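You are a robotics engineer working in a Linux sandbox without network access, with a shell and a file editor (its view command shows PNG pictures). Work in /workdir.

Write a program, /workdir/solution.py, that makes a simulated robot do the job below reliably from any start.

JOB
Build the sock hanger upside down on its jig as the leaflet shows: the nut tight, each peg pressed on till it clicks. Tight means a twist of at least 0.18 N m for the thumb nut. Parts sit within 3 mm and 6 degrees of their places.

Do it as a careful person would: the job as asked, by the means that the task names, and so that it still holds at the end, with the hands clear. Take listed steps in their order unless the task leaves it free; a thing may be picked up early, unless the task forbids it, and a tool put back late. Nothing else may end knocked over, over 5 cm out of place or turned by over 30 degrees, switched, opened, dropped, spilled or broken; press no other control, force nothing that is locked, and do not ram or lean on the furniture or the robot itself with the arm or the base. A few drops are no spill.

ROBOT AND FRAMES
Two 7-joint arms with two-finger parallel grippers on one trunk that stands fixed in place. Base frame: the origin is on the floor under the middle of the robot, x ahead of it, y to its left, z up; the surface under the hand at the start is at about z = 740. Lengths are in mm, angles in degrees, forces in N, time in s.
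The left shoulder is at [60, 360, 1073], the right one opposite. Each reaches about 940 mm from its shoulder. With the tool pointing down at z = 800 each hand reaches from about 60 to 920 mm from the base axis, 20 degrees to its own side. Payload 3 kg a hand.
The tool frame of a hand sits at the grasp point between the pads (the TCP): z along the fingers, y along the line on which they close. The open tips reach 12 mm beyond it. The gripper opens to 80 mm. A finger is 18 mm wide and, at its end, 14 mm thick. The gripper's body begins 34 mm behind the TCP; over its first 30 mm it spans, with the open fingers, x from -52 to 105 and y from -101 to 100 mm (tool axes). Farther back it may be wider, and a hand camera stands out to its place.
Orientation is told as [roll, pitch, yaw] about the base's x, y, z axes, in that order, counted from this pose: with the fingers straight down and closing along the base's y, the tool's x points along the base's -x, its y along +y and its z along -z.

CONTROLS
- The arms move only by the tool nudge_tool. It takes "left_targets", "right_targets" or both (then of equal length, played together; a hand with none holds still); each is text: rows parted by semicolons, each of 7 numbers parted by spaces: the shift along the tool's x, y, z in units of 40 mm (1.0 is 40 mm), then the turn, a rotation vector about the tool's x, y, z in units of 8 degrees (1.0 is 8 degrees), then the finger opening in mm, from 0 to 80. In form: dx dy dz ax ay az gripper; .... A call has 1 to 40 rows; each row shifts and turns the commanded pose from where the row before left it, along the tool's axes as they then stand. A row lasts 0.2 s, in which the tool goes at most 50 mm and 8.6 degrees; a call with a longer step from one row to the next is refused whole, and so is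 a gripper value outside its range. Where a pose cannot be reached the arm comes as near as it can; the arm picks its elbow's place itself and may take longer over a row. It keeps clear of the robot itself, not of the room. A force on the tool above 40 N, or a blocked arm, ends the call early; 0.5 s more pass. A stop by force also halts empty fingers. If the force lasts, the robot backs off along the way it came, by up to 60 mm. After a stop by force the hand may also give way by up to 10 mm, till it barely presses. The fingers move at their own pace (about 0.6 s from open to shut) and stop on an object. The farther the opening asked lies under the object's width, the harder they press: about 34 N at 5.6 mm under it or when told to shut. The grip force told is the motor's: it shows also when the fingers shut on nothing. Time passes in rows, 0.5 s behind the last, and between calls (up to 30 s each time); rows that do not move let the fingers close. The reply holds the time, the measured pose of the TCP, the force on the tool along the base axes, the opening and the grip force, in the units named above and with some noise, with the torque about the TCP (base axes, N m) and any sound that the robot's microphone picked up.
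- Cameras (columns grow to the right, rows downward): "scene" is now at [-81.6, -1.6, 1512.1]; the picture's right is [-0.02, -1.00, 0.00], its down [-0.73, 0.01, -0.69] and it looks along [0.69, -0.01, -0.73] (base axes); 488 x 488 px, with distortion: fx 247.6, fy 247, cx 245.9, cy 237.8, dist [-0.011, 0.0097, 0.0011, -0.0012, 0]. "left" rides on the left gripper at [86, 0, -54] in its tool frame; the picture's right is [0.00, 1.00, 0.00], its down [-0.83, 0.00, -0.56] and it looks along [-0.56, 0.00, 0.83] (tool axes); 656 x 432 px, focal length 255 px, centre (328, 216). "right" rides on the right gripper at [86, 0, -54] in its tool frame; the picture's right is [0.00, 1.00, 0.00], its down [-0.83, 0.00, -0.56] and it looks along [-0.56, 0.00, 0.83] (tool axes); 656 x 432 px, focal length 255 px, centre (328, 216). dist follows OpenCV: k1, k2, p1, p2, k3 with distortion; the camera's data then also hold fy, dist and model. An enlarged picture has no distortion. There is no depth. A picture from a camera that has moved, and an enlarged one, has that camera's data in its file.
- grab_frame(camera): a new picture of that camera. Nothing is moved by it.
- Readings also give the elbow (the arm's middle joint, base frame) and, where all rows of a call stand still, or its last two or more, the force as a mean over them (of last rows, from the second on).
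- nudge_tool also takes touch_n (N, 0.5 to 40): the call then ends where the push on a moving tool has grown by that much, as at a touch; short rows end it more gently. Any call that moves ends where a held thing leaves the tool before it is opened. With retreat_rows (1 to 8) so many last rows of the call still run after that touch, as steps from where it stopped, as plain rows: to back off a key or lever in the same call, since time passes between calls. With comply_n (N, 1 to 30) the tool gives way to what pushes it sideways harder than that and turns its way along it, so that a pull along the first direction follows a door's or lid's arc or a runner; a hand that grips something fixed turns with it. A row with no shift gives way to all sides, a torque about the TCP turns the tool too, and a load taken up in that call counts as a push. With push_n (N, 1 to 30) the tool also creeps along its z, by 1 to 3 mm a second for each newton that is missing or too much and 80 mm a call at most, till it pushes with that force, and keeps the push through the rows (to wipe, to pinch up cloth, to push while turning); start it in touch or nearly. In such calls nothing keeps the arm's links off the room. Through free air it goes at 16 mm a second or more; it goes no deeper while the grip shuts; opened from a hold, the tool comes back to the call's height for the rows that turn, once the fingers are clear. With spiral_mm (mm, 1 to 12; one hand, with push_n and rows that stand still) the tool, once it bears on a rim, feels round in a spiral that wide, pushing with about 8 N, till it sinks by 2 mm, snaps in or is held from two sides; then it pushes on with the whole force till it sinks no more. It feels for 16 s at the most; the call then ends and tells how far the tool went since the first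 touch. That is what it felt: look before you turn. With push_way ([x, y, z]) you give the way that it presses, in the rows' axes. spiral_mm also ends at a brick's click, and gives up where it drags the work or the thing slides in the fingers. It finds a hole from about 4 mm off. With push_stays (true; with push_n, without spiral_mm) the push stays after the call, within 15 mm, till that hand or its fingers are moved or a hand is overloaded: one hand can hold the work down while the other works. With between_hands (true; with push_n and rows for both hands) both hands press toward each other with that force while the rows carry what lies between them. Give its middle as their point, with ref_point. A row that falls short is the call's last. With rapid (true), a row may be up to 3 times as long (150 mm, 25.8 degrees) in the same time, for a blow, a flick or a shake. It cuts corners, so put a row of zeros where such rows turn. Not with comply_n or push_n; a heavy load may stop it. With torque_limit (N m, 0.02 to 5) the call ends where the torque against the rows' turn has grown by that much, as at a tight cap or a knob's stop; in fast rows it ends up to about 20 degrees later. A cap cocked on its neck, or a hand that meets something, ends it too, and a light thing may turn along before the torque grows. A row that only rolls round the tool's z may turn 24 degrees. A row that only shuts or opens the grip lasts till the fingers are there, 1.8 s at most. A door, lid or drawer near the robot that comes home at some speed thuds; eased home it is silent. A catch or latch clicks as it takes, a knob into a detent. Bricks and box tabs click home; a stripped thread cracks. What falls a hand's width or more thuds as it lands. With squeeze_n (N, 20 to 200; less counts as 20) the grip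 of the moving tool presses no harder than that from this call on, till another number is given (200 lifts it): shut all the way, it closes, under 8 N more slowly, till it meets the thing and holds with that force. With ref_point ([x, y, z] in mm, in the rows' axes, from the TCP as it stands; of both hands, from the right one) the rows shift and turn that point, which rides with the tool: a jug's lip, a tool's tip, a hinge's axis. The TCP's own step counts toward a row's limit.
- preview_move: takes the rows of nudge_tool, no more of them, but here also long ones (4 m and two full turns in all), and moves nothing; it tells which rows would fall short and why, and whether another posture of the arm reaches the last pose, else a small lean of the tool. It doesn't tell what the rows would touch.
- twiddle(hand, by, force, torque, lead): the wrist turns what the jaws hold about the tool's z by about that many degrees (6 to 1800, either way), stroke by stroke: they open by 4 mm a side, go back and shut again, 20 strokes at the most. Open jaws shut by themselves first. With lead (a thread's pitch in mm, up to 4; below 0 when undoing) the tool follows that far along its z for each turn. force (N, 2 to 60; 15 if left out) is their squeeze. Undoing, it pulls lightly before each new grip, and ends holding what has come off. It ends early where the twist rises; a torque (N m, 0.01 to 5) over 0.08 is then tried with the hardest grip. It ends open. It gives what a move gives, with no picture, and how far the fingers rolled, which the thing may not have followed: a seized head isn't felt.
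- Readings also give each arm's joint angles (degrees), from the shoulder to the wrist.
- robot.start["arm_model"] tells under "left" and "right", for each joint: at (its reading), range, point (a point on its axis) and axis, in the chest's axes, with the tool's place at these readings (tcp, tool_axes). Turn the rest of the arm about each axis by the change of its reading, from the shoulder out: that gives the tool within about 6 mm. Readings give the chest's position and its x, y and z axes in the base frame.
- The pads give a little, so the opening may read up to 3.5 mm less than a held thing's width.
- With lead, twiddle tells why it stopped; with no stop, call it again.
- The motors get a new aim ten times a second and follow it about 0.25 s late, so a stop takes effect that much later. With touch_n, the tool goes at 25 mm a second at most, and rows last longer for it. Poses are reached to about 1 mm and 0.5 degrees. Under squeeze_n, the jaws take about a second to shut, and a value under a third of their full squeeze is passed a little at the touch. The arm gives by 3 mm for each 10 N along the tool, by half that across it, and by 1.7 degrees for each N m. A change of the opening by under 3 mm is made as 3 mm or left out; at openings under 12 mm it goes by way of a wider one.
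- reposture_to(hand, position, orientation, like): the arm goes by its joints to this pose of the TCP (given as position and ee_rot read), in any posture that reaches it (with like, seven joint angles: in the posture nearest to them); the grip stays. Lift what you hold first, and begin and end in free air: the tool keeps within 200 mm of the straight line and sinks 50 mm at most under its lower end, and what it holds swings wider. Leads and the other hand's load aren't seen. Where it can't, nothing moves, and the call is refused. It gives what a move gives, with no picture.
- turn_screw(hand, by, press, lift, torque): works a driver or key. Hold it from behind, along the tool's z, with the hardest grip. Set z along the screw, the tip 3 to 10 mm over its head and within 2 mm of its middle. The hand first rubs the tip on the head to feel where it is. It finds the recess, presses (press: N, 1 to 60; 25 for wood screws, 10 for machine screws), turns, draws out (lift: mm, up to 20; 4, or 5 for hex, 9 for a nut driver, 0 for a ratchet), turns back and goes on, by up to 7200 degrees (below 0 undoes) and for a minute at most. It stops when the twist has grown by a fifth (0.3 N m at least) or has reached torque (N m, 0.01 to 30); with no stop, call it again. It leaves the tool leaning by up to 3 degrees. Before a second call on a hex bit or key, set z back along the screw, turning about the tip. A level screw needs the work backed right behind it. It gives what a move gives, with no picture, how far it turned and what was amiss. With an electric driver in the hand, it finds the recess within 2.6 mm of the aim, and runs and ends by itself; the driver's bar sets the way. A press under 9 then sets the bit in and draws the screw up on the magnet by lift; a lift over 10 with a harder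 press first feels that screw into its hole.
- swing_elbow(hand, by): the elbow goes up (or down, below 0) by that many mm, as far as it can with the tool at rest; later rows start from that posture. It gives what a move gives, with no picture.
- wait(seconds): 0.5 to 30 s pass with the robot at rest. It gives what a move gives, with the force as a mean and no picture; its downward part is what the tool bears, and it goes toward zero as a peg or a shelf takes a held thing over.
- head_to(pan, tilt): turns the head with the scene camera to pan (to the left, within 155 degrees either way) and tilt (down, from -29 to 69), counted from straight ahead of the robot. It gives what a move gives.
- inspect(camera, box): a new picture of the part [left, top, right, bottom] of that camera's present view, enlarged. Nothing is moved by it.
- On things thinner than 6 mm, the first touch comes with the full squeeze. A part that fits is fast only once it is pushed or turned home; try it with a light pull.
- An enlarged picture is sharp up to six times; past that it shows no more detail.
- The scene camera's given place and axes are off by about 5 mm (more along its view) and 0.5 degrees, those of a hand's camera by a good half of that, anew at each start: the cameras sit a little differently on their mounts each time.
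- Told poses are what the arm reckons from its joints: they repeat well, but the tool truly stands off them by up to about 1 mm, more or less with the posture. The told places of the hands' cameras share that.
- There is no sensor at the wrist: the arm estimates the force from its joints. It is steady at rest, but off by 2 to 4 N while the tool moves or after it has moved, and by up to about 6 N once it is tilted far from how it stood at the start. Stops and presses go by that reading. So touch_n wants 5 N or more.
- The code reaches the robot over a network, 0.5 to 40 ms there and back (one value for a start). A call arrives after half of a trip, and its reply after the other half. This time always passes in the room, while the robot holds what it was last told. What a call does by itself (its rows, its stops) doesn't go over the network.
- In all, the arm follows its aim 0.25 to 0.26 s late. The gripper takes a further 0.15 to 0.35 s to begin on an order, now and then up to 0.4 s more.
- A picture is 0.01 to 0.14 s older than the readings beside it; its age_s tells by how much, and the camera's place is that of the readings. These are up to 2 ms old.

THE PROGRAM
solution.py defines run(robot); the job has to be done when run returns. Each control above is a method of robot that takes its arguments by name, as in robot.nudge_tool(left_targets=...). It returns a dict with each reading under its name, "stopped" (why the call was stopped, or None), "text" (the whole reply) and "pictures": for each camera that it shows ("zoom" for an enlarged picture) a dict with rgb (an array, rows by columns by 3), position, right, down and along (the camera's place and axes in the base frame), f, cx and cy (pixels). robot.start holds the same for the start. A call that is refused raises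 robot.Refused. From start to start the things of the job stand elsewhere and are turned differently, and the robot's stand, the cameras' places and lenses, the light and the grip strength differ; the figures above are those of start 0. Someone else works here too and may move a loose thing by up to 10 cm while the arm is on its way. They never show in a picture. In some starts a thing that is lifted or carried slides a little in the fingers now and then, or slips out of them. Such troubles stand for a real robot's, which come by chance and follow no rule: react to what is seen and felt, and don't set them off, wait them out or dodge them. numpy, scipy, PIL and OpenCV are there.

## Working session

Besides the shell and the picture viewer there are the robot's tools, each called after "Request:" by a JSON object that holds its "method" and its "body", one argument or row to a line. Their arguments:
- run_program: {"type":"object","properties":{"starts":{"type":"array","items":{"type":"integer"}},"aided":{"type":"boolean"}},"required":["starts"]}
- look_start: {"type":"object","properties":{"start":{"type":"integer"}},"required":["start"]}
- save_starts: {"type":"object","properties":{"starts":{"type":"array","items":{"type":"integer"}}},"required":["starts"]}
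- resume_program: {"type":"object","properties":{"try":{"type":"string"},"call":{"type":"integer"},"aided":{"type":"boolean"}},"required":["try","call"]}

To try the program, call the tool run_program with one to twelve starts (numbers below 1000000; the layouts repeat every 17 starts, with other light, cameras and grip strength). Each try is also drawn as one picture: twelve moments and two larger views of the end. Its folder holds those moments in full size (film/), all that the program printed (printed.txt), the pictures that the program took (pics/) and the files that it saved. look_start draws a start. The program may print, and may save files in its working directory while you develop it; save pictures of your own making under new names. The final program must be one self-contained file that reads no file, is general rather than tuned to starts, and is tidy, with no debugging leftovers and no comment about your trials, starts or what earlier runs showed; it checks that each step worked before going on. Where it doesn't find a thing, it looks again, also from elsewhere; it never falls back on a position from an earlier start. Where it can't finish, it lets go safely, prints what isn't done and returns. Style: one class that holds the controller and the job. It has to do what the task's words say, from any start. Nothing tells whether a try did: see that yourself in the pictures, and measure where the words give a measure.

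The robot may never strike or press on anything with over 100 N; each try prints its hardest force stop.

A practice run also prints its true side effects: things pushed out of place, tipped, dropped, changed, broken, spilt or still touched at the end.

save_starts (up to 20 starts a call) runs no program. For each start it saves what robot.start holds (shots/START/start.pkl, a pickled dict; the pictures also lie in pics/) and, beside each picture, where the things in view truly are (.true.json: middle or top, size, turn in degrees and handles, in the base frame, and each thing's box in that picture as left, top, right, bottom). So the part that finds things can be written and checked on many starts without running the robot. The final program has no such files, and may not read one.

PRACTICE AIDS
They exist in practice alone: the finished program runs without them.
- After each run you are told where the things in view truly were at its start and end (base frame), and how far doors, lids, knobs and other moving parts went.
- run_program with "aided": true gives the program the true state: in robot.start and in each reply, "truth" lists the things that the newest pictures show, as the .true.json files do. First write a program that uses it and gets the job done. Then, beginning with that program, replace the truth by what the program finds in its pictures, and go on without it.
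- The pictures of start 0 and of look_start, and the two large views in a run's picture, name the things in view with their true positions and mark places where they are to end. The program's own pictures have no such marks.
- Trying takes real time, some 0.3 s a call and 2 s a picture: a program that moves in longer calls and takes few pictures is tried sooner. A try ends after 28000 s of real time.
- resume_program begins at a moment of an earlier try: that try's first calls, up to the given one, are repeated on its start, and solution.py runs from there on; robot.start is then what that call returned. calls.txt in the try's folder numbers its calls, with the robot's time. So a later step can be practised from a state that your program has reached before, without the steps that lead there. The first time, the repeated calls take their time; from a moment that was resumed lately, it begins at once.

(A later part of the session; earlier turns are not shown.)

```bash
cd /workdir/src; wc -l *.py; cat mk.sh; cat a_head.py b_motion.py
```

```text
  173 a_head.py
  154 b_motion.py
  166 c_camera.py
  226 d_find.py
  195 e_plan.py
  431 f_job.py
   16 t_collect.py
   87 t_dev.py
   14 t_exp.py
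 1462 total
#!/bin/sh
cd /workdir/src; cat a_head.py b_motion.py c_camera.py d_find.py e_plan.py f_job.py > /workdir/solution.py
[ "$1" = final ] || cat t_dev.py >> /workdir/solution.py
python3 -m py_compile /workdir/solution.py && wc -l /workdir/solution.py
"""Builds the sock hanger upside down on its jig, in the order of the leaflet.

Parts are found by their colours and measured by fitting their edges in the hand cameras'
pictures. Poses are 4 x 4 matrices in the base frame; lengths are in mm, angles in degrees.
"""
from itertools import product
from types import SimpleNamespace

import cv2
import numpy as np
from numpy.linalg import inv, norm
from scipy.ndimage import gaussian_filter1d
from scipy.optimize import least_squares
from scipy.spatial import ConvexHull, cKDTree
from scipy.spatial.transform import Rotation

TABLE = 740.0
NEAR_EDGE = 585.0  # nothing is slid closer to the robot than this
HANDS = ('left', 'right')
PEGS = ('red', 'yellow', 'blue')
COLOURS = {'jig': 'wood', 'board': 'wood', 'hub': 'white', 'arm': 'teal', 'disc': 'white', 'nut': 'black',
           'red': 'red', 'yellow': 'yellow', 'blue': 'blue'}
ENTRY = {'arm': 9.0, 'disc': 35.5, 'nut': 15.5, 'red': 9.5, 'yellow': 8.0, 'blue': 8.0}  # from first touch to seat
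THREAD, PITCH, TORQUE = 8.0, 1.25, 0.28
PLAY = 1.2  # how far the hub can turn in its slot; the nut winds it clockwise to that stop
SPLAY = 0.17  # how far a pressing hand gives outward for each mm of push
PROBES = ((0, 0), (0, 0.7), (0, -0.7), (0.8, 0), (-0.8, 0), (0.8, 1.2), (0.8, -1.2), (-0.8, 1.2), (-0.8, -1.2))
DOWN = np.diag([-1.0, 1.0, -1.0, 1.0])


def at(x=0.0, y=0.0, z=0.0):
    pose = np.eye(4)
    pose[:3, 3] = x, y, z
    return pose


def offset(step):
    """The pose for a shift and a rotation vector, six numbers in all."""
    pose = at(*step[:3])
    pose[:3, :3] = cv2.Rodrigues(np.radians(np.array(step[3:], float)))[0]
    return pose


def turn(axis, angle):
    return offset([0, 0, 0] + [angle * (axis == name) for name in 'xyz'])


def spin(pose):
    return Rotation.from_matrix(pose[:3, :3]).as_rotvec(degrees=True)


def slant(pose):
    """The angle between a pose's z axis and the vertical."""
    return np.degrees(np.arccos(np.clip(pose[2, 2], -1, 1)))


def fallen(pose):
    return slant(pose) > 45


def azimuth(vector):
    return np.degrees(np.arctan2(vector[1], vector[0]))


def carry(pose, points):
    return np.asarray(points, float) @ pose[:3, :3].T + pose[:3, 3]


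def tool(x, y, z, side, lean=0.0):
    """A tool pose with the camera toward azimuth `side` and the fingers leaning that way."""
    return at(x, y, z) @ turn('z', side + 180) @ DOWN @ turn('y', lean)


def block(x0, x1, y0, y1, z0, z1):
    return np.array([[x, y, z] for x in (x0, x1) for y in (y0, y1) for z in (z0, z1)], float)


def lathe(*profile, x=0.0, y=0.0, sides=24):
    """Rings round a vertical axis, one for each (radius, height)."""
    a = np.arange(sides) * 2 * np.pi / sides
    return np.vstack([np.c_[x + r * np.cos(a), y + r * np.sin(a), np.full(sides, z)] for r, z in profile])


def shape(solids=(), holes=(), lines=(), bumps=(), pitch=1.2):
    """Convex solids with samples along their edges; bumps are points that count only as obstacles.

    A sample holds its place, the edge's direction, the normals of the two faces that meet
    there, and whether the edge is sharp; a blunt edge shows only on the outline.
    """
    edges, planes, up = [], [], np.array([0.0, 0.0, 1.0])
    for solid in solids:
        hull = ConvexHull(solid)
        normals = hull.equations[:, :3]
        planes.append(np.unique(hull.equations.round(5), axis=0))
        for i, (corners, neighbours) in enumerate(zip(hull.simplices, hull.neighbors)):
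            for k, j in enumerate(neighbours):
                flatness = normals[i] @ normals[j]
                if j > i and flatness < 0.99999:
                    edges.append((*solid[np.delete(corners, k)], normals[i], normals[j], flatness < 0.85))
    edges += [(a, b, up, up, True) for rim in holes for a, b in zip(rim, np.roll(rim, 1, 0))]
    edges += [(np.array(a), np.array(b), normal, normal, True) for a, b, normal in lines]
    samples = []
    for a, b, *faces in edges:
        count = max(1, round(norm(b - a) / pitch))
        samples += [np.hstack([a + (b - a) * (i + 0.5) / count, (b - a) / norm(b - a), *faces]) for i in range(count)]
    samples = np.array(samples)
    box = np.array([samples[:, :3].min(0), samples[:, :3].max(0)])
    return SimpleNamespace(solids=list(solids), planes=planes, edges=samples, box=box, middle=box.mean(0),
                           points=np.vstack([samples[::2, :3], *bumps]))


def hanger_shapes():
    """Every thing of the job in its own frame: z up as built, the origin under its middle."""
    quarters = [turn('z', angle) for angle in (0, 90, 180, 270)]
    wedge = np.array([[x, y, z] for x, y in ((8.65, 8.65), (26.8, 8.65), (20, 20), (8.65, 26.8)) for z in (0, 7.1)])
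    pin = lathe((3, 0), (3, 8), (2, 9), x=19, sides=12)
    bolt = lathe((4, 8.5), (4, 44), (2.8, 45.5))
    peg_body = np.array([[sx * half, sy * 5.9, z] for half, z in ((9.05, 12), (4.5, 55.7), (1, 57.4))
                         for sx in (-1, 1) for sy in (-1, 1)])
    peg = shape([lathe((6.5, 0), (6.5, 12)), peg_body])
    return {
        'jig': shape([block(-130, 130, -22, 22, 0, 8), block(-22, 22, -130, 130, 0, 8), block(-15, 15, -22, 22, 8, 72)]
                     + [carry(q, block(62, 126, -9, 9, 8, 75.5)) for q in quarters], pitch=3),
        'hub': shape([lathe((29, -3.5), (29, 0)), lathe((6.5, 0), (6.5, 8.5)), bolt]
                     + [carry(q, solid) for q in quarters for solid in (wedge, pin)]),
        'board': shape([block(-80, 80, -42, 42, 0, 10)], pitch=3,
                       bumps=[lathe((2, 18), x=x, y=y, sides=4) for x in range(-60, 61, 30) for y in (-22, 22)]),
        'arm': shape([block(-61, 61, -8, 8, 0, 10)]
                     + [lathe((2.45, 10), (2.45, 17.3), (1.8, 18), x=x, sides=12) for x in (5, 49)],
                     [lathe((3.55, 10), x=-50)]),
        'disc': shape([lathe((27, 0), (27, 4), sides=48), lathe((10, 4), (10, 12))], [lathe((4.8, 12))]),
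        'nut': shape([lathe((14.9, 0), (14.9, 12), sides=36)], [lathe((4.4, 12))]),
        **{colour: peg for colour in PEGS},
    }


def resting_poses(kind):
    """How a thing can lie on a level top, each with the turn after which it looks the same."""
    if kind in PEGS:
        return [(np.eye(4), 180), (at(z=6.5) @ turn('x', 90), 360), (at(z=10.25) @ turn('y', 96), 360)]
    return {
        'jig': [(np.eye(4), 90)],
        'board': [(np.eye(4), 180)],
        'arm': [(np.eye(4), 360), (at(z=8) @ turn('x', 90), 360), (at(z=8) @ turn('x', -90), 360)],
        'disc': [(np.eye(4), 1), (at(z=12) @ turn('x', 180), 1)],
        'nut': [(np.eye(4), 1), (at(z=14.9) @ turn('x', 90), 180)],
    }[kind]


def propped_poses(form):
    """How a peg can lie when one of its ends is propped up."""
    turns = [turn('x', tilt) @ turn('z', roll) for tilt in (18, 36, 60, 80, 100, 120) for roll in range(0, 180, 36)]
    return [(at(z=2 - carry(pose, form.points)[:, 2].min()) @ pose, 360) for pose in turns]


def askew(thing):
    """Whether a thing lies in none of the ways in which it rests on a level top."""
    return all(norm(abs(thing.pose[2, :3]) - abs(rest[2, :3])) > 0.12 for rest, _ in resting_poses(thing.kind))


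def hand_boxes(opening=None):
    """Boxes round the hand's body, camera, flange and, given an opening, fingers: corners in the tool frame."""
    boxes = [((-20, -100, -50), (20, 100, -34)), ((-32, -100, -127), (32, 100, -50)),
             ((-52, -16, -84), (-30, 16, -47)), ((70, -14, -72), (104, 14, -38)),
             ((20, -14, -100), (80, 14, -62)), ((-46, -46, -260), (46, 46, -100)),
             ((-34, -80, -155), (34, 80, -100)), ((-24, -97, -148), (24, 97, -100))]
    fingers = (8.8, 0, 14.4, -6, 8), (5.5, 0, 14.4, 8, 12), (10, 5, 23, -18, -6), (11, 10, 34, -34, -18)
    for x, near, far, z0, z1 in fingers if opening else ():
        near, far = near + opening / 2, far + opening / 2
        boxes += [((-x, near, z0), (x, far, z1)), ((-x, -far, z0), (x, -near, z1))]
    return np.array(boxes, float)


class HangerBuilder:
    """Controls the two arms and their cameras, and does the job with them."""

    def __init__(self, robot):
        self.robot = robot
        self.state = robot.start
        self.arms = robot.start['arm_model']
        self.chest = np.array(robot.start['chest position'], float)
        self.shapes = hanger_shapes()
        self.hand_corners = self.corners(hand_boxes())
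        self.opening = {hand: 80.0 for hand in HANDS}
        self.lens = {hand: robot.start['pictures'][hand] for hand in HANDS}
        self.mount = {hand: inv(self.tcp(hand)) @ self.camera_pose(self.lens[hand]) for hand in HANDS}
        self.parked = set()
        self.loose = []
        self.built = []
        self.jig = self.hub = self.home = self.held = None
        self.pressing = {}
        self.shifts = []
        self.clicked = self.tight = False

    # ---- kinematics

    def tcp(self, hand):
        pose = at(*self.state[hand + '_position'])
        pose[:3, :3] = Rotation.from_euler('xyz', self.state[hand + '_ee_rot'], degrees=True).as_matrix()
        return pose @ DOWN

    def shoulder(self, hand):
        return self.chest + self.arms[hand]['point'][0]

    def bearing(self, hand, point):
        return azimuth(np.array(point[:2]) - self.shoulder(hand)[:2])

    def forward(self, hand, angles):
        arm, pose = self.arms[hand], at(*self.chest)
        for axis, point, zero, angle in zip(arm['axis'], arm['point'], arm['at'], angles):
            joint = offset([0, 0, 0, *np.array(axis) / norm(axis) * (angle - zero)])
            joint[:3, 3] = point - joint[:3, :3] @ point
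            pose = pose @ joint
        end = at(*arm['tcp'])
        end[:3, :3] = Rotation.from_matrix(np.array(arm['tool_axes']).T).as_matrix()
        return pose @ end

    def stretch(self, hand, pose):
        """The reach to spare at a tool pose, the last joint's rough angle, and the middles of the wrist's two knuckles."""
        x, y, z = carry(inv(pose), self.shoulder(hand)) + [0, 0, 207]
        side, distance = 1 if hand == 'right' else -1, np.hypot(x, y)
        wrist = np.array([[88 * x - inward * y, 88 * y + inward * x, -207 * distance] for inward in (0, 50 * side)])
        roll = (azimuth((x, -y)) * side + 225) % 360 - 225
        return 719.4 - np.hypot(z, distance - 88), roll, carry(pose, wrist / distance)

    def posture(self, hand, pose):
        """Joint angles for a tool pose with the elbow up, and by how much they miss it."""
        limits = np.array(self.arms[hand]['range'], float) + [4, -4]
        limits[3, 0] = 30
        heading = self.bearing(hand, pose[:3, 3]) * (1 if hand == 'right' else -1)
        guess = np.clip([heading, 45, 0, 80, 0, 55, self.stretch(hand, pose)[1]], limits[:, 0] + 1, limits[:, 1] - 1)

        def error(angles):
            miss = inv(pose) @ self.forward(hand, angles)
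            return np.r_[miss[:3, 3], 300 * cv2.Rodrigues(miss[:3, :3])[0].ravel(), 0.003 * angles[2]]

        result = least_squares(error, guess, bounds=limits.T, max_nfev=60)
        return result.x, norm(result.fun[:6])

    def within_reach(self, hand, pose):
        """The pose, drawn toward the shoulder as far as the arm's length asks."""
        back = -turn('z', self.bearing(hand, pose[:3, 3]))[:3, 0]
        for _ in range(200):
            if self.stretch(hand, pose)[0] > 4:
                break
            pose = at(*2 * back) @ pose
        return pose

    # ---- motion

    def move(self, hand, *poses, pace=45.0, rest=0, **options):
        """Take the tool along straight lines through the poses; tell whether a touch ended the move."""
        here, steps = self.pressing.pop(hand, self.tcp(hand)) if poses else None, []
        for pose in poses:
            leg = inv(here) @ pose
            count = int(max(norm(leg[:3, 3]) / pace, norm(spin(leg)) / 8.2)) + 1
            for i in range(count):
                axes = offset([0, 0, 0, *spin(leg) * i / count])[:3, :3]
                steps.append([*axes.T @ leg[:3, 3] / count / 40, *spin(leg) / count / 8])
            here = pose
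        rows = [' '.join('%.5f' % value for value in [*step, self.opening[hand]]) for step in steps + [[0] * 6] * rest]
        for first in range(0, len(rows), 40):
            self.state = self.robot.nudge_tool(**{hand + '_targets': ';'.join(rows[first:first + 40])}, **options)
            self.clicked |= any(sound in str(self.state.get('heard')) for sound in ('snap', 'click'))
            stop = self.state['stopped'] or ''
            if self.held and ('left the tool' in stop or self.state[hand + '_grip_width'] < self.held.width - 5):
                kind, self.held = self.held.kind, None
                raise RuntimeError('the %s slipped out of the fingers' % self.title(kind))
            if any('out of reach' in key for key in self.state):
                raise RuntimeError('the %s arm fell short of a pose' % hand)
            if stop and not options:
                raise RuntimeError('the %s arm was stopped: %s' % (hand, stop))
            if stop:
                return True
        if options and poses:
            self.pressing[hand] = poses[-1]
        return False

    def grip(self, hand, opening):
        self.opening[hand] = opening
        self.move(hand, rest=1)
        return self.state[hand + '_grip_width']

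    def safe(self, hand, pose):
        """The pose, raised till the hand and its load pass over all that stands on the table."""
        points = self.corners(hand_boxes(80))
        if self.held:
            points = np.vstack([points, carry(self.held.in_hand, np.vstack(self.shapes[self.held.kind].solids))])
        top = max([TABLE + 121] + [self.cloud(thing)[:, 2].max() for thing in self.built + self.loose])
        return self.within_reach(hand, at(z=max(0, top + 22 - carry(pose, points)[:, 2].min())) @ pose)

    def travel(self, hand, goal, opening=None):
        """Bring a hand to a pose over the table, with the other one out of the way."""
        self.park(*set(HANDS) - {hand})
        self.parked.discard(hand)
        self.swing(hand, goal, opening)

    def swing(self, hand, goal, opening):
        """Go up, across on a path that suits the joints, and down to the goal."""
        start, end = self.safe(hand, self.tcp(hand)), self.safe(hand, goal)
        if start[2, 3] > self.tcp(hand)[2, 3] + 1:
            self.move(hand, start)
        if opening is not None:
            self.opening[hand] = opening
        first, last = np.array(self.state[hand + '_joint angles']), self.posture(hand, end)[0]
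        count = int(np.abs(last - first).max() / 7) + 2
        path = [self.safe(hand, self.forward(hand, first + (last - first) * i / count)) for i in range(1, count)]
        self.move(hand, *path, end)
        self.move(hand, goal, pace=30, rest=2)

    def park(self, *hands):
        for hand in hands:
            if hand not in self.parked:
                self.swing(hand, tool(430, 430 if hand == 'left' else -430, 1050, 180), 80)
                self.parked.add(hand)

    @staticmethod
    def corners(boxes):
        return np.vstack([block(*box.T.ravel()) for box in boxes])

    def cloud(self, thing):
        return carry(thing.pose, self.shapes[thing.kind].points)

    @staticmethod
    def title(kind):
        return kind + ' peg' if kind in PEGS else kind
```

```bash
cd /workdir/src; cat f_job.py
```

```text
    # ---- handling one part

    def measure(self, hand, form, pose, leeway, search, apart=()):
        """Fit a shape in a new close view, with the fingers, their load and the built parts in the way."""
        screens = self.placed(thing for thing in self.built if not any(thing is other for other in apart))
        if self.held and form is not self.shapes[self.held.kind]:
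            screens.append((self.shapes[self.held.kind], self.tcp(hand) @ self.held.in_hand))
        seen = self.visible(self.view(hand), form, pose, screens)
        if len(seen) < 10:
            return pose, 0.0
        view = self.photo(hand, carry(pose, seen[:, :3]))
        return self.fit([view], form, pose, leeway, search, screens)

    def pick(self, plan):
        """Look at the thing once more from close by, take it and lift it."""
        hand, thing = plan.hand, plan.thing
        self.travel(hand, self.within_reach(hand, at(z=45) @ thing.pose @ plan.grasp), plan.opening)
        view = self.photo(hand, self.cloud(thing), least=0.3)
        screens = self.placed(other for other in self.built + self.loose if other is not thing)
        pose, share = self.fit_lying([view], thing.kind, thing.pose, screens)
        if share < 0.45:
            self.forget(thing)
            raise RuntimeError('the %s is not where it was seen' % self.title(thing.kind))
        thing.pose = pose
        grasp = pose @ plan.grasp
        self.move(hand, (at(z=16) @ pose if fallen(pose) else pose @ at(z=16)) @ plan.grasp, pace=10)
        if self.feel_down(hand, grasp, (6, 8)) > 3:
            raise RuntimeError('the hand met something on its way to the %s' % self.title(thing.kind))
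        width = self.grip(hand, 0)
        if not (8 if askew(thing) else plan.width - 4) < width < plan.width + 2.5:
            raise RuntimeError('the fingers did not get hold of the %s' % self.title(thing.kind))
        thing.in_hand, thing.width, thing.hand = inv(self.tcp(hand)) @ pose, width, hand
        thing.in_hand[1, 3] = inv(plan.grasp)[1, 3]
        self.forget(thing)
        self.held = thing
        self.move(hand, self.within_reach(hand, at(z=16) @ self.tcp(hand)), pace=5)

    def check_hold(self):
        """Measure how the held part sits in the fingers, where it can slide down and swing."""
        thing = self.held
        form, tcp = self.shapes[thing.kind], self.tcp(thing.hand)
        view = self.photo(thing.hand, carry(tcp @ thing.in_hand, form.edges[:, :3]), least=0.3)
        pivot = at(*tcp[:3, 3]) @ turn('z', azimuth(tcp[:2, 1]) - 90)
        pose, share = self.fit([view], form, tcp @ thing.in_hand, (0.4, 0.3, 1.5, 0.2, 1.5, 0.3), 1, pivot=pivot)
        for swing in (0, 8, -8, 18, -18, 30, -30):
            if share < 0.7:
                start = tcp @ turn('y', swing) @ thing.in_hand
                other, found = self.fit([view], form, start, (1.5, 0.3, 5, 0.3, 5, 0.3), 6, pivot=pivot)
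                if found - 0.08 > share:
                    pose, share = other, found - 0.08
        if share > 0.35:
            thing.in_hand = inv(tcp) @ pose
        return share > 0.35

    def group(self, base):
        """A built part with those that sit close on it, and their common shape in its frame."""
        members = [base] + [thing for thing in self.built if thing.parent is base and thing.kind != 'arm']
        edges, planes = [], []
        for thing in members:
            form, pose = self.shapes[thing.kind], inv(base.pose) @ thing.pose
            vectors = (form.edges[:, :12].reshape(-1, 4, 3) @ pose[:3, :3].T).reshape(-1, 12)
            edges.append(np.c_[vectors[:, :3] + pose[:3, 3], vectors[:, 3:], form.edges[:, 12]])
            planes += [faces @ inv(pose) for faces in form.planes]
        return members, SimpleNamespace(edges=np.vstack(edges), planes=planes)

    def relocate(self, thing, pose):
        for child in self.built:
            if child.parent is thing:
                self.relocate(child, pose @ inv(thing.pose) @ child.pose)
        thing.pose = pose

    def locate(self, hand, base, sliding=True):
        """Measure a built part anew; the hub may have slid in its slot with all that is on it."""
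        members, form = self.group(base)
        pose, share = self.measure(hand, form, base.pose, (3, 3, 0, 0, 0, 2), 9, members)
        if share < 0.35:
            raise RuntimeError('the %s on the jig could not be measured' % base.kind)
        if sliding:
            self.relocate(self.hub, at(y=carry(pose - base.pose, self.hole(base.kind))[1]) @ self.hub.pose)
        self.relocate(base, pose)

    def viewpoint(self, hand, goal, base, seat):
        """A tool pose near the goal from which the camera sees the seat past the fingers and their load."""
        members, form = self.group(base)
        near = norm(carry(inv(seat) @ base.pose, form.edges[:, :3]) - self.hole(self.held.kind), axis=1) < 32
        form.edges = form.edges[near][::3]
        screens = self.placed(thing for thing in self.built if not any(thing is other for other in members))
        load, obstacles = self.shapes[self.held.kind], self.obstacles()
        heading = turn('z', azimuth(goal[:2, 0]))
        best = (-np.inf, None)
        for back, aside, height in product((0, 25, 50, 80), (0, 35, -35), (22, 45, 75)):
            above = at(z=ENTRY[self.held.kind] + height) @ goal
            pose = self.within_reach(hand, at(*carry(heading, [-back, aside, 0])) @ above)
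            halfway = at(*(pose - above)[:3, 3] / 2) @ above
            if (back or aside) and min(min(self.gap(hand_boxes(self.held.width), carry(inv(step), obstacles)),
                                           self.gap(load.box[None], carry(inv(step @ self.held.in_hand), obstacles)))
                                       for step in (pose, halfway)) < 9:
                continue
            view = self.view(hand, pose=pose)
            seen = self.visible(view, form, base.pose, screens + [(load, pose @ self.held.in_hand)])
            ray = view.pose[:3, 3] - carry(seat, self.hole(self.held.kind))
            score = np.log(len(seen) + 1) - norm((pose - goal)[:3, 3]) / 150 - 2 * norm(ray[:2]) / ray[2]
            best = max(best, (score, pose), key=lambda option: option[0])
        return best[1]

    @staticmethod
    def hole(kind):
        return np.array([-50.0 if kind == 'arm' else 0.0, 0.0, 0.0])

    def feel_down(self, hand, goal, forces):
        """Go on to a pose till something is felt, and again with each further force; return the height left."""
        for force in forces:
            if not self.move(hand, goal, pace=2.5, touch_n=force) or self.tcp(hand)[2, 3] < goal[2, 3] + 2.5:
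                break
        return self.tcp(hand)[2, 3] - goal[2, 3]

    def lower(self, hand, goal, entry, forces=(6, 9)):
        """Bring the tool straight down on a goal, feeling for contact; return how far it stays above.

        The joints stick and slip, so the approach is repeated till it ends well in line.
        """
        level = self.tcp(hand)[2, 3] - goal[2, 3]
        if level > entry + 14:
            self.move(hand, self.within_reach(hand, at(z=level) @ goal), at(z=entry + 14) @ goal, pace=20)
        for _ in range(5):
            self.move(hand, at(z=entry + 8) @ goal, at(z=entry + 3) @ goal, pace=3)
            aside = (self.tcp(hand) - goal)[:2, 3]
            if norm(aside) < 0.45:
                break
        return self.feel_down(hand, at(*aside, -1.5) @ goal, forces) - 1.5

    def slip_on(self, hand, goal, seat, kind):
        """Lower a part into its seat, trying a little to each side where it stays up; tell whether it went in."""
        for probe in PROBES:
            if self.lower(hand, at(*seat[:3, :2] @ probe) @ goal, ENTRY[kind]) < 3:
                return True
            self.move(hand, at(z=5) @ self.tcp(hand), pace=3)
        return False

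    def press(self, hand, goal, entry):
        """Set a peg on its stud and press ever harder till it clicks; tell whether it did."""
        self.clicked = False
        if self.lower(hand, goal, entry, (6,)) < entry + 3:
            way = carry(turn('z', self.bearing(hand, goal[:3, 3])), [-SPLAY, 0, -1])
            start, unloaded = self.tcp(hand), self.state[hand + '_force'][2] - 2
            for depth in np.arange(7, 40, 2.5):
                if self.clicked or self.state[hand + '_force'][2] > min(36, 35 + unloaded):
                    break
                self.move(hand, at(*depth * way) @ start, pace=1.3, touch_n=30)
            self.move(hand, at(z=self.tcp(hand)[2, 3] - goal[2, 3]) @ goal, pace=3)
        return self.clicked

    def draw_home(self, hand, base, seat):
        """By the part that the hand still holds, draw the hub and the arm to the middle of their play."""
        tcp = self.tcp(hand)
        if self.held.kind == 'arm':
            goal = self.home @ turn('z', -PLAY) @ seat @ at(0.4) @ inv(self.held.in_hand)
            self.move(hand, at(z=tcp[2, 3] - goal[2, 3] + 0.5) @ goal, pace=0.7, touch_n=10)
        elif self.held.kind in PEGS:
            shift = ((self.home @ base.seat - base.pose) @ seat)[0, 3], (self.home - self.hub.pose)[1, 3]
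            if norm(shift) > 1.2:
                self.move(hand, at(*shift) @ tcp, pace=1, touch_n=10)
        self.pressing.clear()

    def release(self, hand, lift):
        """Let go of the held part and rise clear of it."""
        thing, self.held = self.held, None
        if hand in self.pressing:
            self.move(hand, self.tcp(hand), pace=5)
        self.grip(hand, thing.width + 10)
        self.move(hand, at(z=10) @ self.tcp(hand), pace=5)
        self.move(hand, self.within_reach(hand, at(z=lift - 10) @ self.tcp(hand)), pace=20)
        return thing

    def set_down(self, place):
        """Put the held part on the table and look how it lies; an arm on its side is pushed over."""
        hand = self.held.hand
        self.travel(hand, self.within_reach(hand, at(z=30) @ place @ inv(self.held.in_hand)))
        self.check_hold()
        if self.lower(hand, place @ inv(self.held.in_hand), 6) > 12:
            raise RuntimeError('something lies where the %s was to be set down' % self.title(self.held.kind))
        if self.held.kind == 'arm' and fallen(place):
            self.push_over(hand, -place[:3, 2] * [1, 1, 0])
        else:
            self.release(hand, 60)
        self.survey(*place[:2, 3])

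    def push_over(self, hand, way):
        """Let go of an arm that stands on its side, and sweep a finger along over its upper edge."""
        self.held = None
        self.move(hand, self.tcp(hand), pace=5)
        self.grip(hand, 70)
        start = at(z=TABLE + 11.5 + self.tip(180 - slant(self.tcp(hand))) - self.tcp(hand)[2, 3]) @ self.tcp(hand)
        self.move(hand, start, at(*26 * way) @ start, pace=10)
        self.move(hand, at(*40 * way + [0, 0, 5]) @ start, at(*46 * way + [0, 0, 6]) @ start, pace=15)
        self.move(hand, self.within_reach(hand, at(z=40) @ self.tcp(hand)), pace=15)

    def install(self, base, seat):
        """Put the held part on its seat, which is given in the frame of the part that carries it."""
        hand, kind = self.held.hand, self.held.kind
        view = self.viewpoint(hand, base.pose @ seat @ inv(self.held.in_hand), base, base.pose @ seat)
        self.travel(hand, view)
        for _ in range(3):
            if not self.check_hold():
                raise RuntimeError('the %s sits badly in the fingers' % self.title(kind))
            self.locate(hand, base)
            goal = base.pose @ seat @ inv(self.held.in_hand)
            if kind in ('disc', 'nut'):
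                facing = azimuth(view[:2, 1]) - azimuth(goal[:2, 1])
                goal = base.pose @ seat @ turn('z', facing) @ inv(self.held.in_hand)
            if self.effort(hand, goal, self.held.width + 9, self.obstacles(), 0.5) == np.inf:
                raise RuntimeError('the %s cannot be brought to its seat as it is held' % self.title(kind))
            if kind == 'arm':
                goal = at(*0.6 * (base.pose @ seat)[:3, 0]) @ goal
            if self.press(hand, goal, ENTRY[kind]) if kind in PEGS else self.slip_on(hand, goal, base.pose @ seat, kind):
                break
            above = at(z=view[2, 3] - self.tcp(hand)[2, 3]) @ self.tcp(hand)
            self.move(hand, at(z=12) @ self.tcp(hand), self.within_reach(hand, above), view, pace=10, rest=2)
        else:
            raise RuntimeError('the %s did not go home' % self.title(kind))
        self.move(hand, self.tcp(hand), pace=5)
        self.draw_home(hand, base, seat)
        thing = self.release(hand, view[2, 3] - goal[2, 3])
        thing.pose, thing.parent, thing.seat = base.pose @ seat, base, seat
        self.built.append(thing)
        self.move(hand, view, pace=20, rest=2)
        self.locate(hand, base)
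        form = self.shapes[kind]
        pose, share = self.measure(hand, form, thing.pose, (2, 2, 2, 2, 2, 3), 4, [thing])
        error = inv(thing.pose) @ pose
        if kind not in PEGS and (share < 0.35 or norm(carry(error, form.middle) - form.middle) > 4 or slant(error) > 4.5):
            thing.pose = pose
            self.loose.append(self.built.pop())
            raise RuntimeError('the %s does not sit right' % self.title(kind))

    def shift(self, plan):
        """Slide a thing over the table with one fingertip and look where it went."""
        hand, thing = plan.hand, plan.thing
        self.shifts.append(plan.way)
        self.travel(hand, self.within_reach(hand, at(z=30) @ plan.start), 80)
        if plan.pressed:
            self.lower(hand, at(z=-2) @ plan.start, 2, (6,))
            here = self.tcp(hand)
            self.pressing.clear()
            self.move(hand, *[here] * 6, at(*plan.way) @ here, pace=4, push_n=7, push_way=list(-here[2, :3]))
        elif self.lower(hand, at(z=1.5) @ plan.start, 12, (6, 8)) < 2:
            self.move(hand, at(*plan.way) @ plan.start, pace=4, touch_n=10)
            self.move(hand, at(*-3 * plan.way / norm(plan.way)) @ self.tcp(hand))
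        self.pressing.clear()
        self.move(hand, self.within_reach(hand, at(z=30) @ self.tcp(hand)), pace=10)
        self.survey(*thing.pose[:2, 3] + plan.way[:2] / 2)

    def fit_part(self, kind, base, seat):
        """Bring a loose part of a kind onto a seat, first moving it to where it can be taken if need be."""
        for _ in range(16):
            things, goal = self.search(kind), base.pose @ seat
            if plan := self.plan([thing for thing in things if not fallen(thing.pose)], goal):
                self.pick(plan)
                return self.install(base, inv(base.pose) @ plan.goal)
            plan = self.plan_detour(things, goal)
            if not plan and (slide := self.plan_shift(things, goal)):
                self.shift(slide)
            elif plan := plan or self.plan_clearing(things, goal):
                self.pick(plan)
                self.set_down(plan.goal)
            else:
                break
        self.loose = [thing for thing in self.loose if thing.kind != kind]
        raise RuntimeError('no way was found to take the %s' % self.title(kind))

    def put_away(self):
        """Set the held part down on the table, upright if the hand allows, else as it hangs."""
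        thing, hand = self.held, self.held.hand
        self.move(hand, self.safe(hand, self.tcp(hand)), pace=15)
        thing.pose, obstacles = self.tcp(hand) @ thing.in_hand, self.obstacles()
        places = [place @ twist for place in self.free_places(thing) for twist in self.symmetry(thing.kind)]
        for place in places + self.free_places(thing, thing.pose):
            if self.effort(hand, place @ inv(thing.in_hand), thing.width + 10, obstacles) < 6:
                return self.set_down(place)
        raise RuntimeError('there is no place to set the %s down' % self.title(thing.kind))

    def recover(self):
        """After a mishap: free the hand, and look again where things may have changed."""
        for hand in set(HANDS) - self.parked:
            x, y = self.tcp(hand)[:2, 3]
            if self.held:
                self.put_away()
            else:
                if self.opening[hand] == 0:
                    self.grip(hand, self.state[hand + '_grip_width'] + 10)
                self.survey(x, y)

    def attempt(self, step, *arguments):
        """Do a step, putting things right and trying again when it goes wrong."""
        for count in range(5):
            try:
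                if count:
                    self.recover()
                return step(*arguments)
            except (RuntimeError, self.robot.Refused) as trouble:
                reason = str(trouble)
                print('Trouble:', reason)
        raise RuntimeError(reason)

    # ---- the job

    def fitted(self, kind):
        return [thing for thing in self.built if thing.kind == kind]

    def arm_turns(self):
        """Look down on the jig and tell by how much each arm is turned from its line."""
        hand, _ = self.look_from_above(*self.home[:2, 3])
        self.locate(hand, self.hub)
        for arm in self.fitted('arm'):
            self.locate(hand, arm, sliding=False)
        return np.array([spin(inv(self.home @ arm.seat) @ arm.pose)[2] for arm in self.fitted('arm')])

    def straighten(self, arm):
        """Close the fingers on a loose arm's sides so that it lies as the hub will when the nut is tight."""
        obstacles, straight = self.obstacles(arm), self.home @ turn('z', -PLAY) @ arm.seat
        grasps = [straight @ tool(x, 0, self.tip(lean) + 3, side, lean)
                  for x, side, lean in product((16, 0, -12), (0, 180), (0, 10, 20, 27))]
        hand, grasp = min(product(HANDS, grasps),
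                          key=lambda option: self.effort(*option, 32, obstacles) - slant(option[1]) / 20)
        self.travel(hand, self.within_reach(hand, at(z=45) @ grasp), 32)
        if self.lower(hand, at(z=1.5) @ grasp, 10, (6,)) < 2:
            self.grip(hand, 0)
            self.grip(hand, 32)
        self.pressing.clear()
        self.move(hand, self.within_reach(hand, at(z=30) @ self.tcp(hand)), pace=10)

    def over_nut(self):
        """Bring a hand over the nut and measure the hub; tell the hand and the nut's height over its seat."""
        nut, = self.fitted('nut')
        hand = max(HANDS, key=lambda side: self.stretch(side, nut.pose @ tool(0, 0, 10, 180))[0])
        self.travel(hand, self.within_reach(hand, self.hub.pose @ tool(0, 0, 92, 180)), 42)
        nut.pose, _ = self.measure(hand, self.shapes['nut'], nut.pose, (1, 1, 4, 0, 0, 0), 6, [nut])
        self.locate(hand, self.hub)
        return hand, np.clip((inv(self.hub.pose) @ nut.pose)[2, 3] - 22, 0, THREAD)

    def turn_nut(self, hand, height, tighter):
        """Take the nut where the hub belongs; slacken it, or run it down and tell whether it came tight."""
        aside = np.clip((self.home - self.hub.pose)[1, 3], -3, 3)
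        self.lower(hand, at(y=aside) @ self.hub.pose @ tool(0, 0, 35 + 0.6 * height, 180), 10)
        self.pressing.clear()
        stops = 0
        if tighter:
            for _ in range(5):
                if stops < 2:
                    self.state = self.robot.twiddle(hand=hand, by=1200, force=15, torque=TORQUE, lead=PITCH)
                    stops += 'torque asked' in (self.state['stopped'] or '')
        else:
            self.grip(hand, 0)
            self.move(hand, self.tcp(hand) @ turn('z', -100))
        self.grip(hand, 42)
        self.move(hand, at(z=25) @ self.tcp(hand), pace=15)
        self.fitted('nut')[0].pose = self.hub.pose @ at(z=22)
        return stops == 2

    def tighten(self):
        """Turn the nut till the twist shows it tight and the camera shows it down on the disc."""
        for _ in range(5):
            hand, height = self.over_nut()
            self.tight &= height < 3
            if self.tight:
                return
            self.tight = self.turn_nut(hand, height, True)
        raise RuntimeError('the nut did not come tight')

    def clamp(self):
        """True up the arms and tighten the nut; begin again if an arm has shifted under the disc."""
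        for _ in range(3):
            if self.tight:
                self.tight = self.turn_nut(*self.over_nut(), False)
            for _ in range(4):
                errors = abs(self.arm_turns() + PLAY)
                if errors.max() < 1.4:
                    break
                self.straighten(self.fitted('arm')[errors.argmax()])
            self.tighten()
            turns = self.arm_turns()
            if abs(turns - turns.mean().clip(-PLAY, PLAY)).max() < 2:
                return

    def prepare(self):
        """Check both cameras against the fingers, elsewhere if they do not show well, and find the jig."""
        self.park(*HANDS)
        for hand, side in zip(HANDS, (1, -1)):
            for x, y in self.stations()[:8:2]:
                if self.calibrate(hand):
                    break
                self.travel(hand, tool(x - 100, y * side, 1000, 180), 80)
            else:
                raise RuntimeError('the %s camera does not show the fingers clearly' % hand)
        self.find_jig()

    def build(self):
        """The steps of the leaflet, in its order."""
        self.prepare()
        hub = self.hub
        for angle in (270, 90, 0, 180):
            self.attempt(self.fit_part, 'arm', hub, turn('z', angle) @ at(69))
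        self.attempt(self.fit_part, 'disc', hub, at(z=10))
        self.attempt(self.fit_part, 'nut', hub, at(z=22 + THREAD))
        self.attempt(self.clamp)
        self.attempt(self.fit_part, 'red', hub, at(z=36) @ turn('z', 90))
        arms = sorted(self.fitted('arm'), key=lambda arm: -arm.pose[:2, 3] @ (2, 1))
        for (kind, x), arm in product((('yellow', 5), ('blue', 49)), arms):
            self.attempt(self.fit_part, kind, arm, at(x, 0, 10))

    def withdraw(self):
        """Set down what is still held, and take both hands out of the way."""
        if self.held:
            self.put_away()
        self.park(*HANDS)

    def work(self):
        """Do the job; where that fails, tell what is left to do. Either way the hands end clear."""
        for step in (self.build, lambda: self.attempt(self.withdraw)):
            try:
                step()
            except (RuntimeError, self.robot.Refused) as trouble:
                print('Stopped:', trouble)
        left = {kind: self.count(kind) - len(self.fitted(kind)) for kind in ('arm', 'disc', 'nut', *PEGS)}
        undone = ['%d %s to fit' % (number, self.title(kind)) for kind, number in left.items() if number]
        undone += ['the nut to tighten'] * (not self.tight)
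        print('Not done: ' + ', '.join(undone) if undone else 'The hanger is built.')


def run(robot):
    HangerBuilder(robot).work()
```

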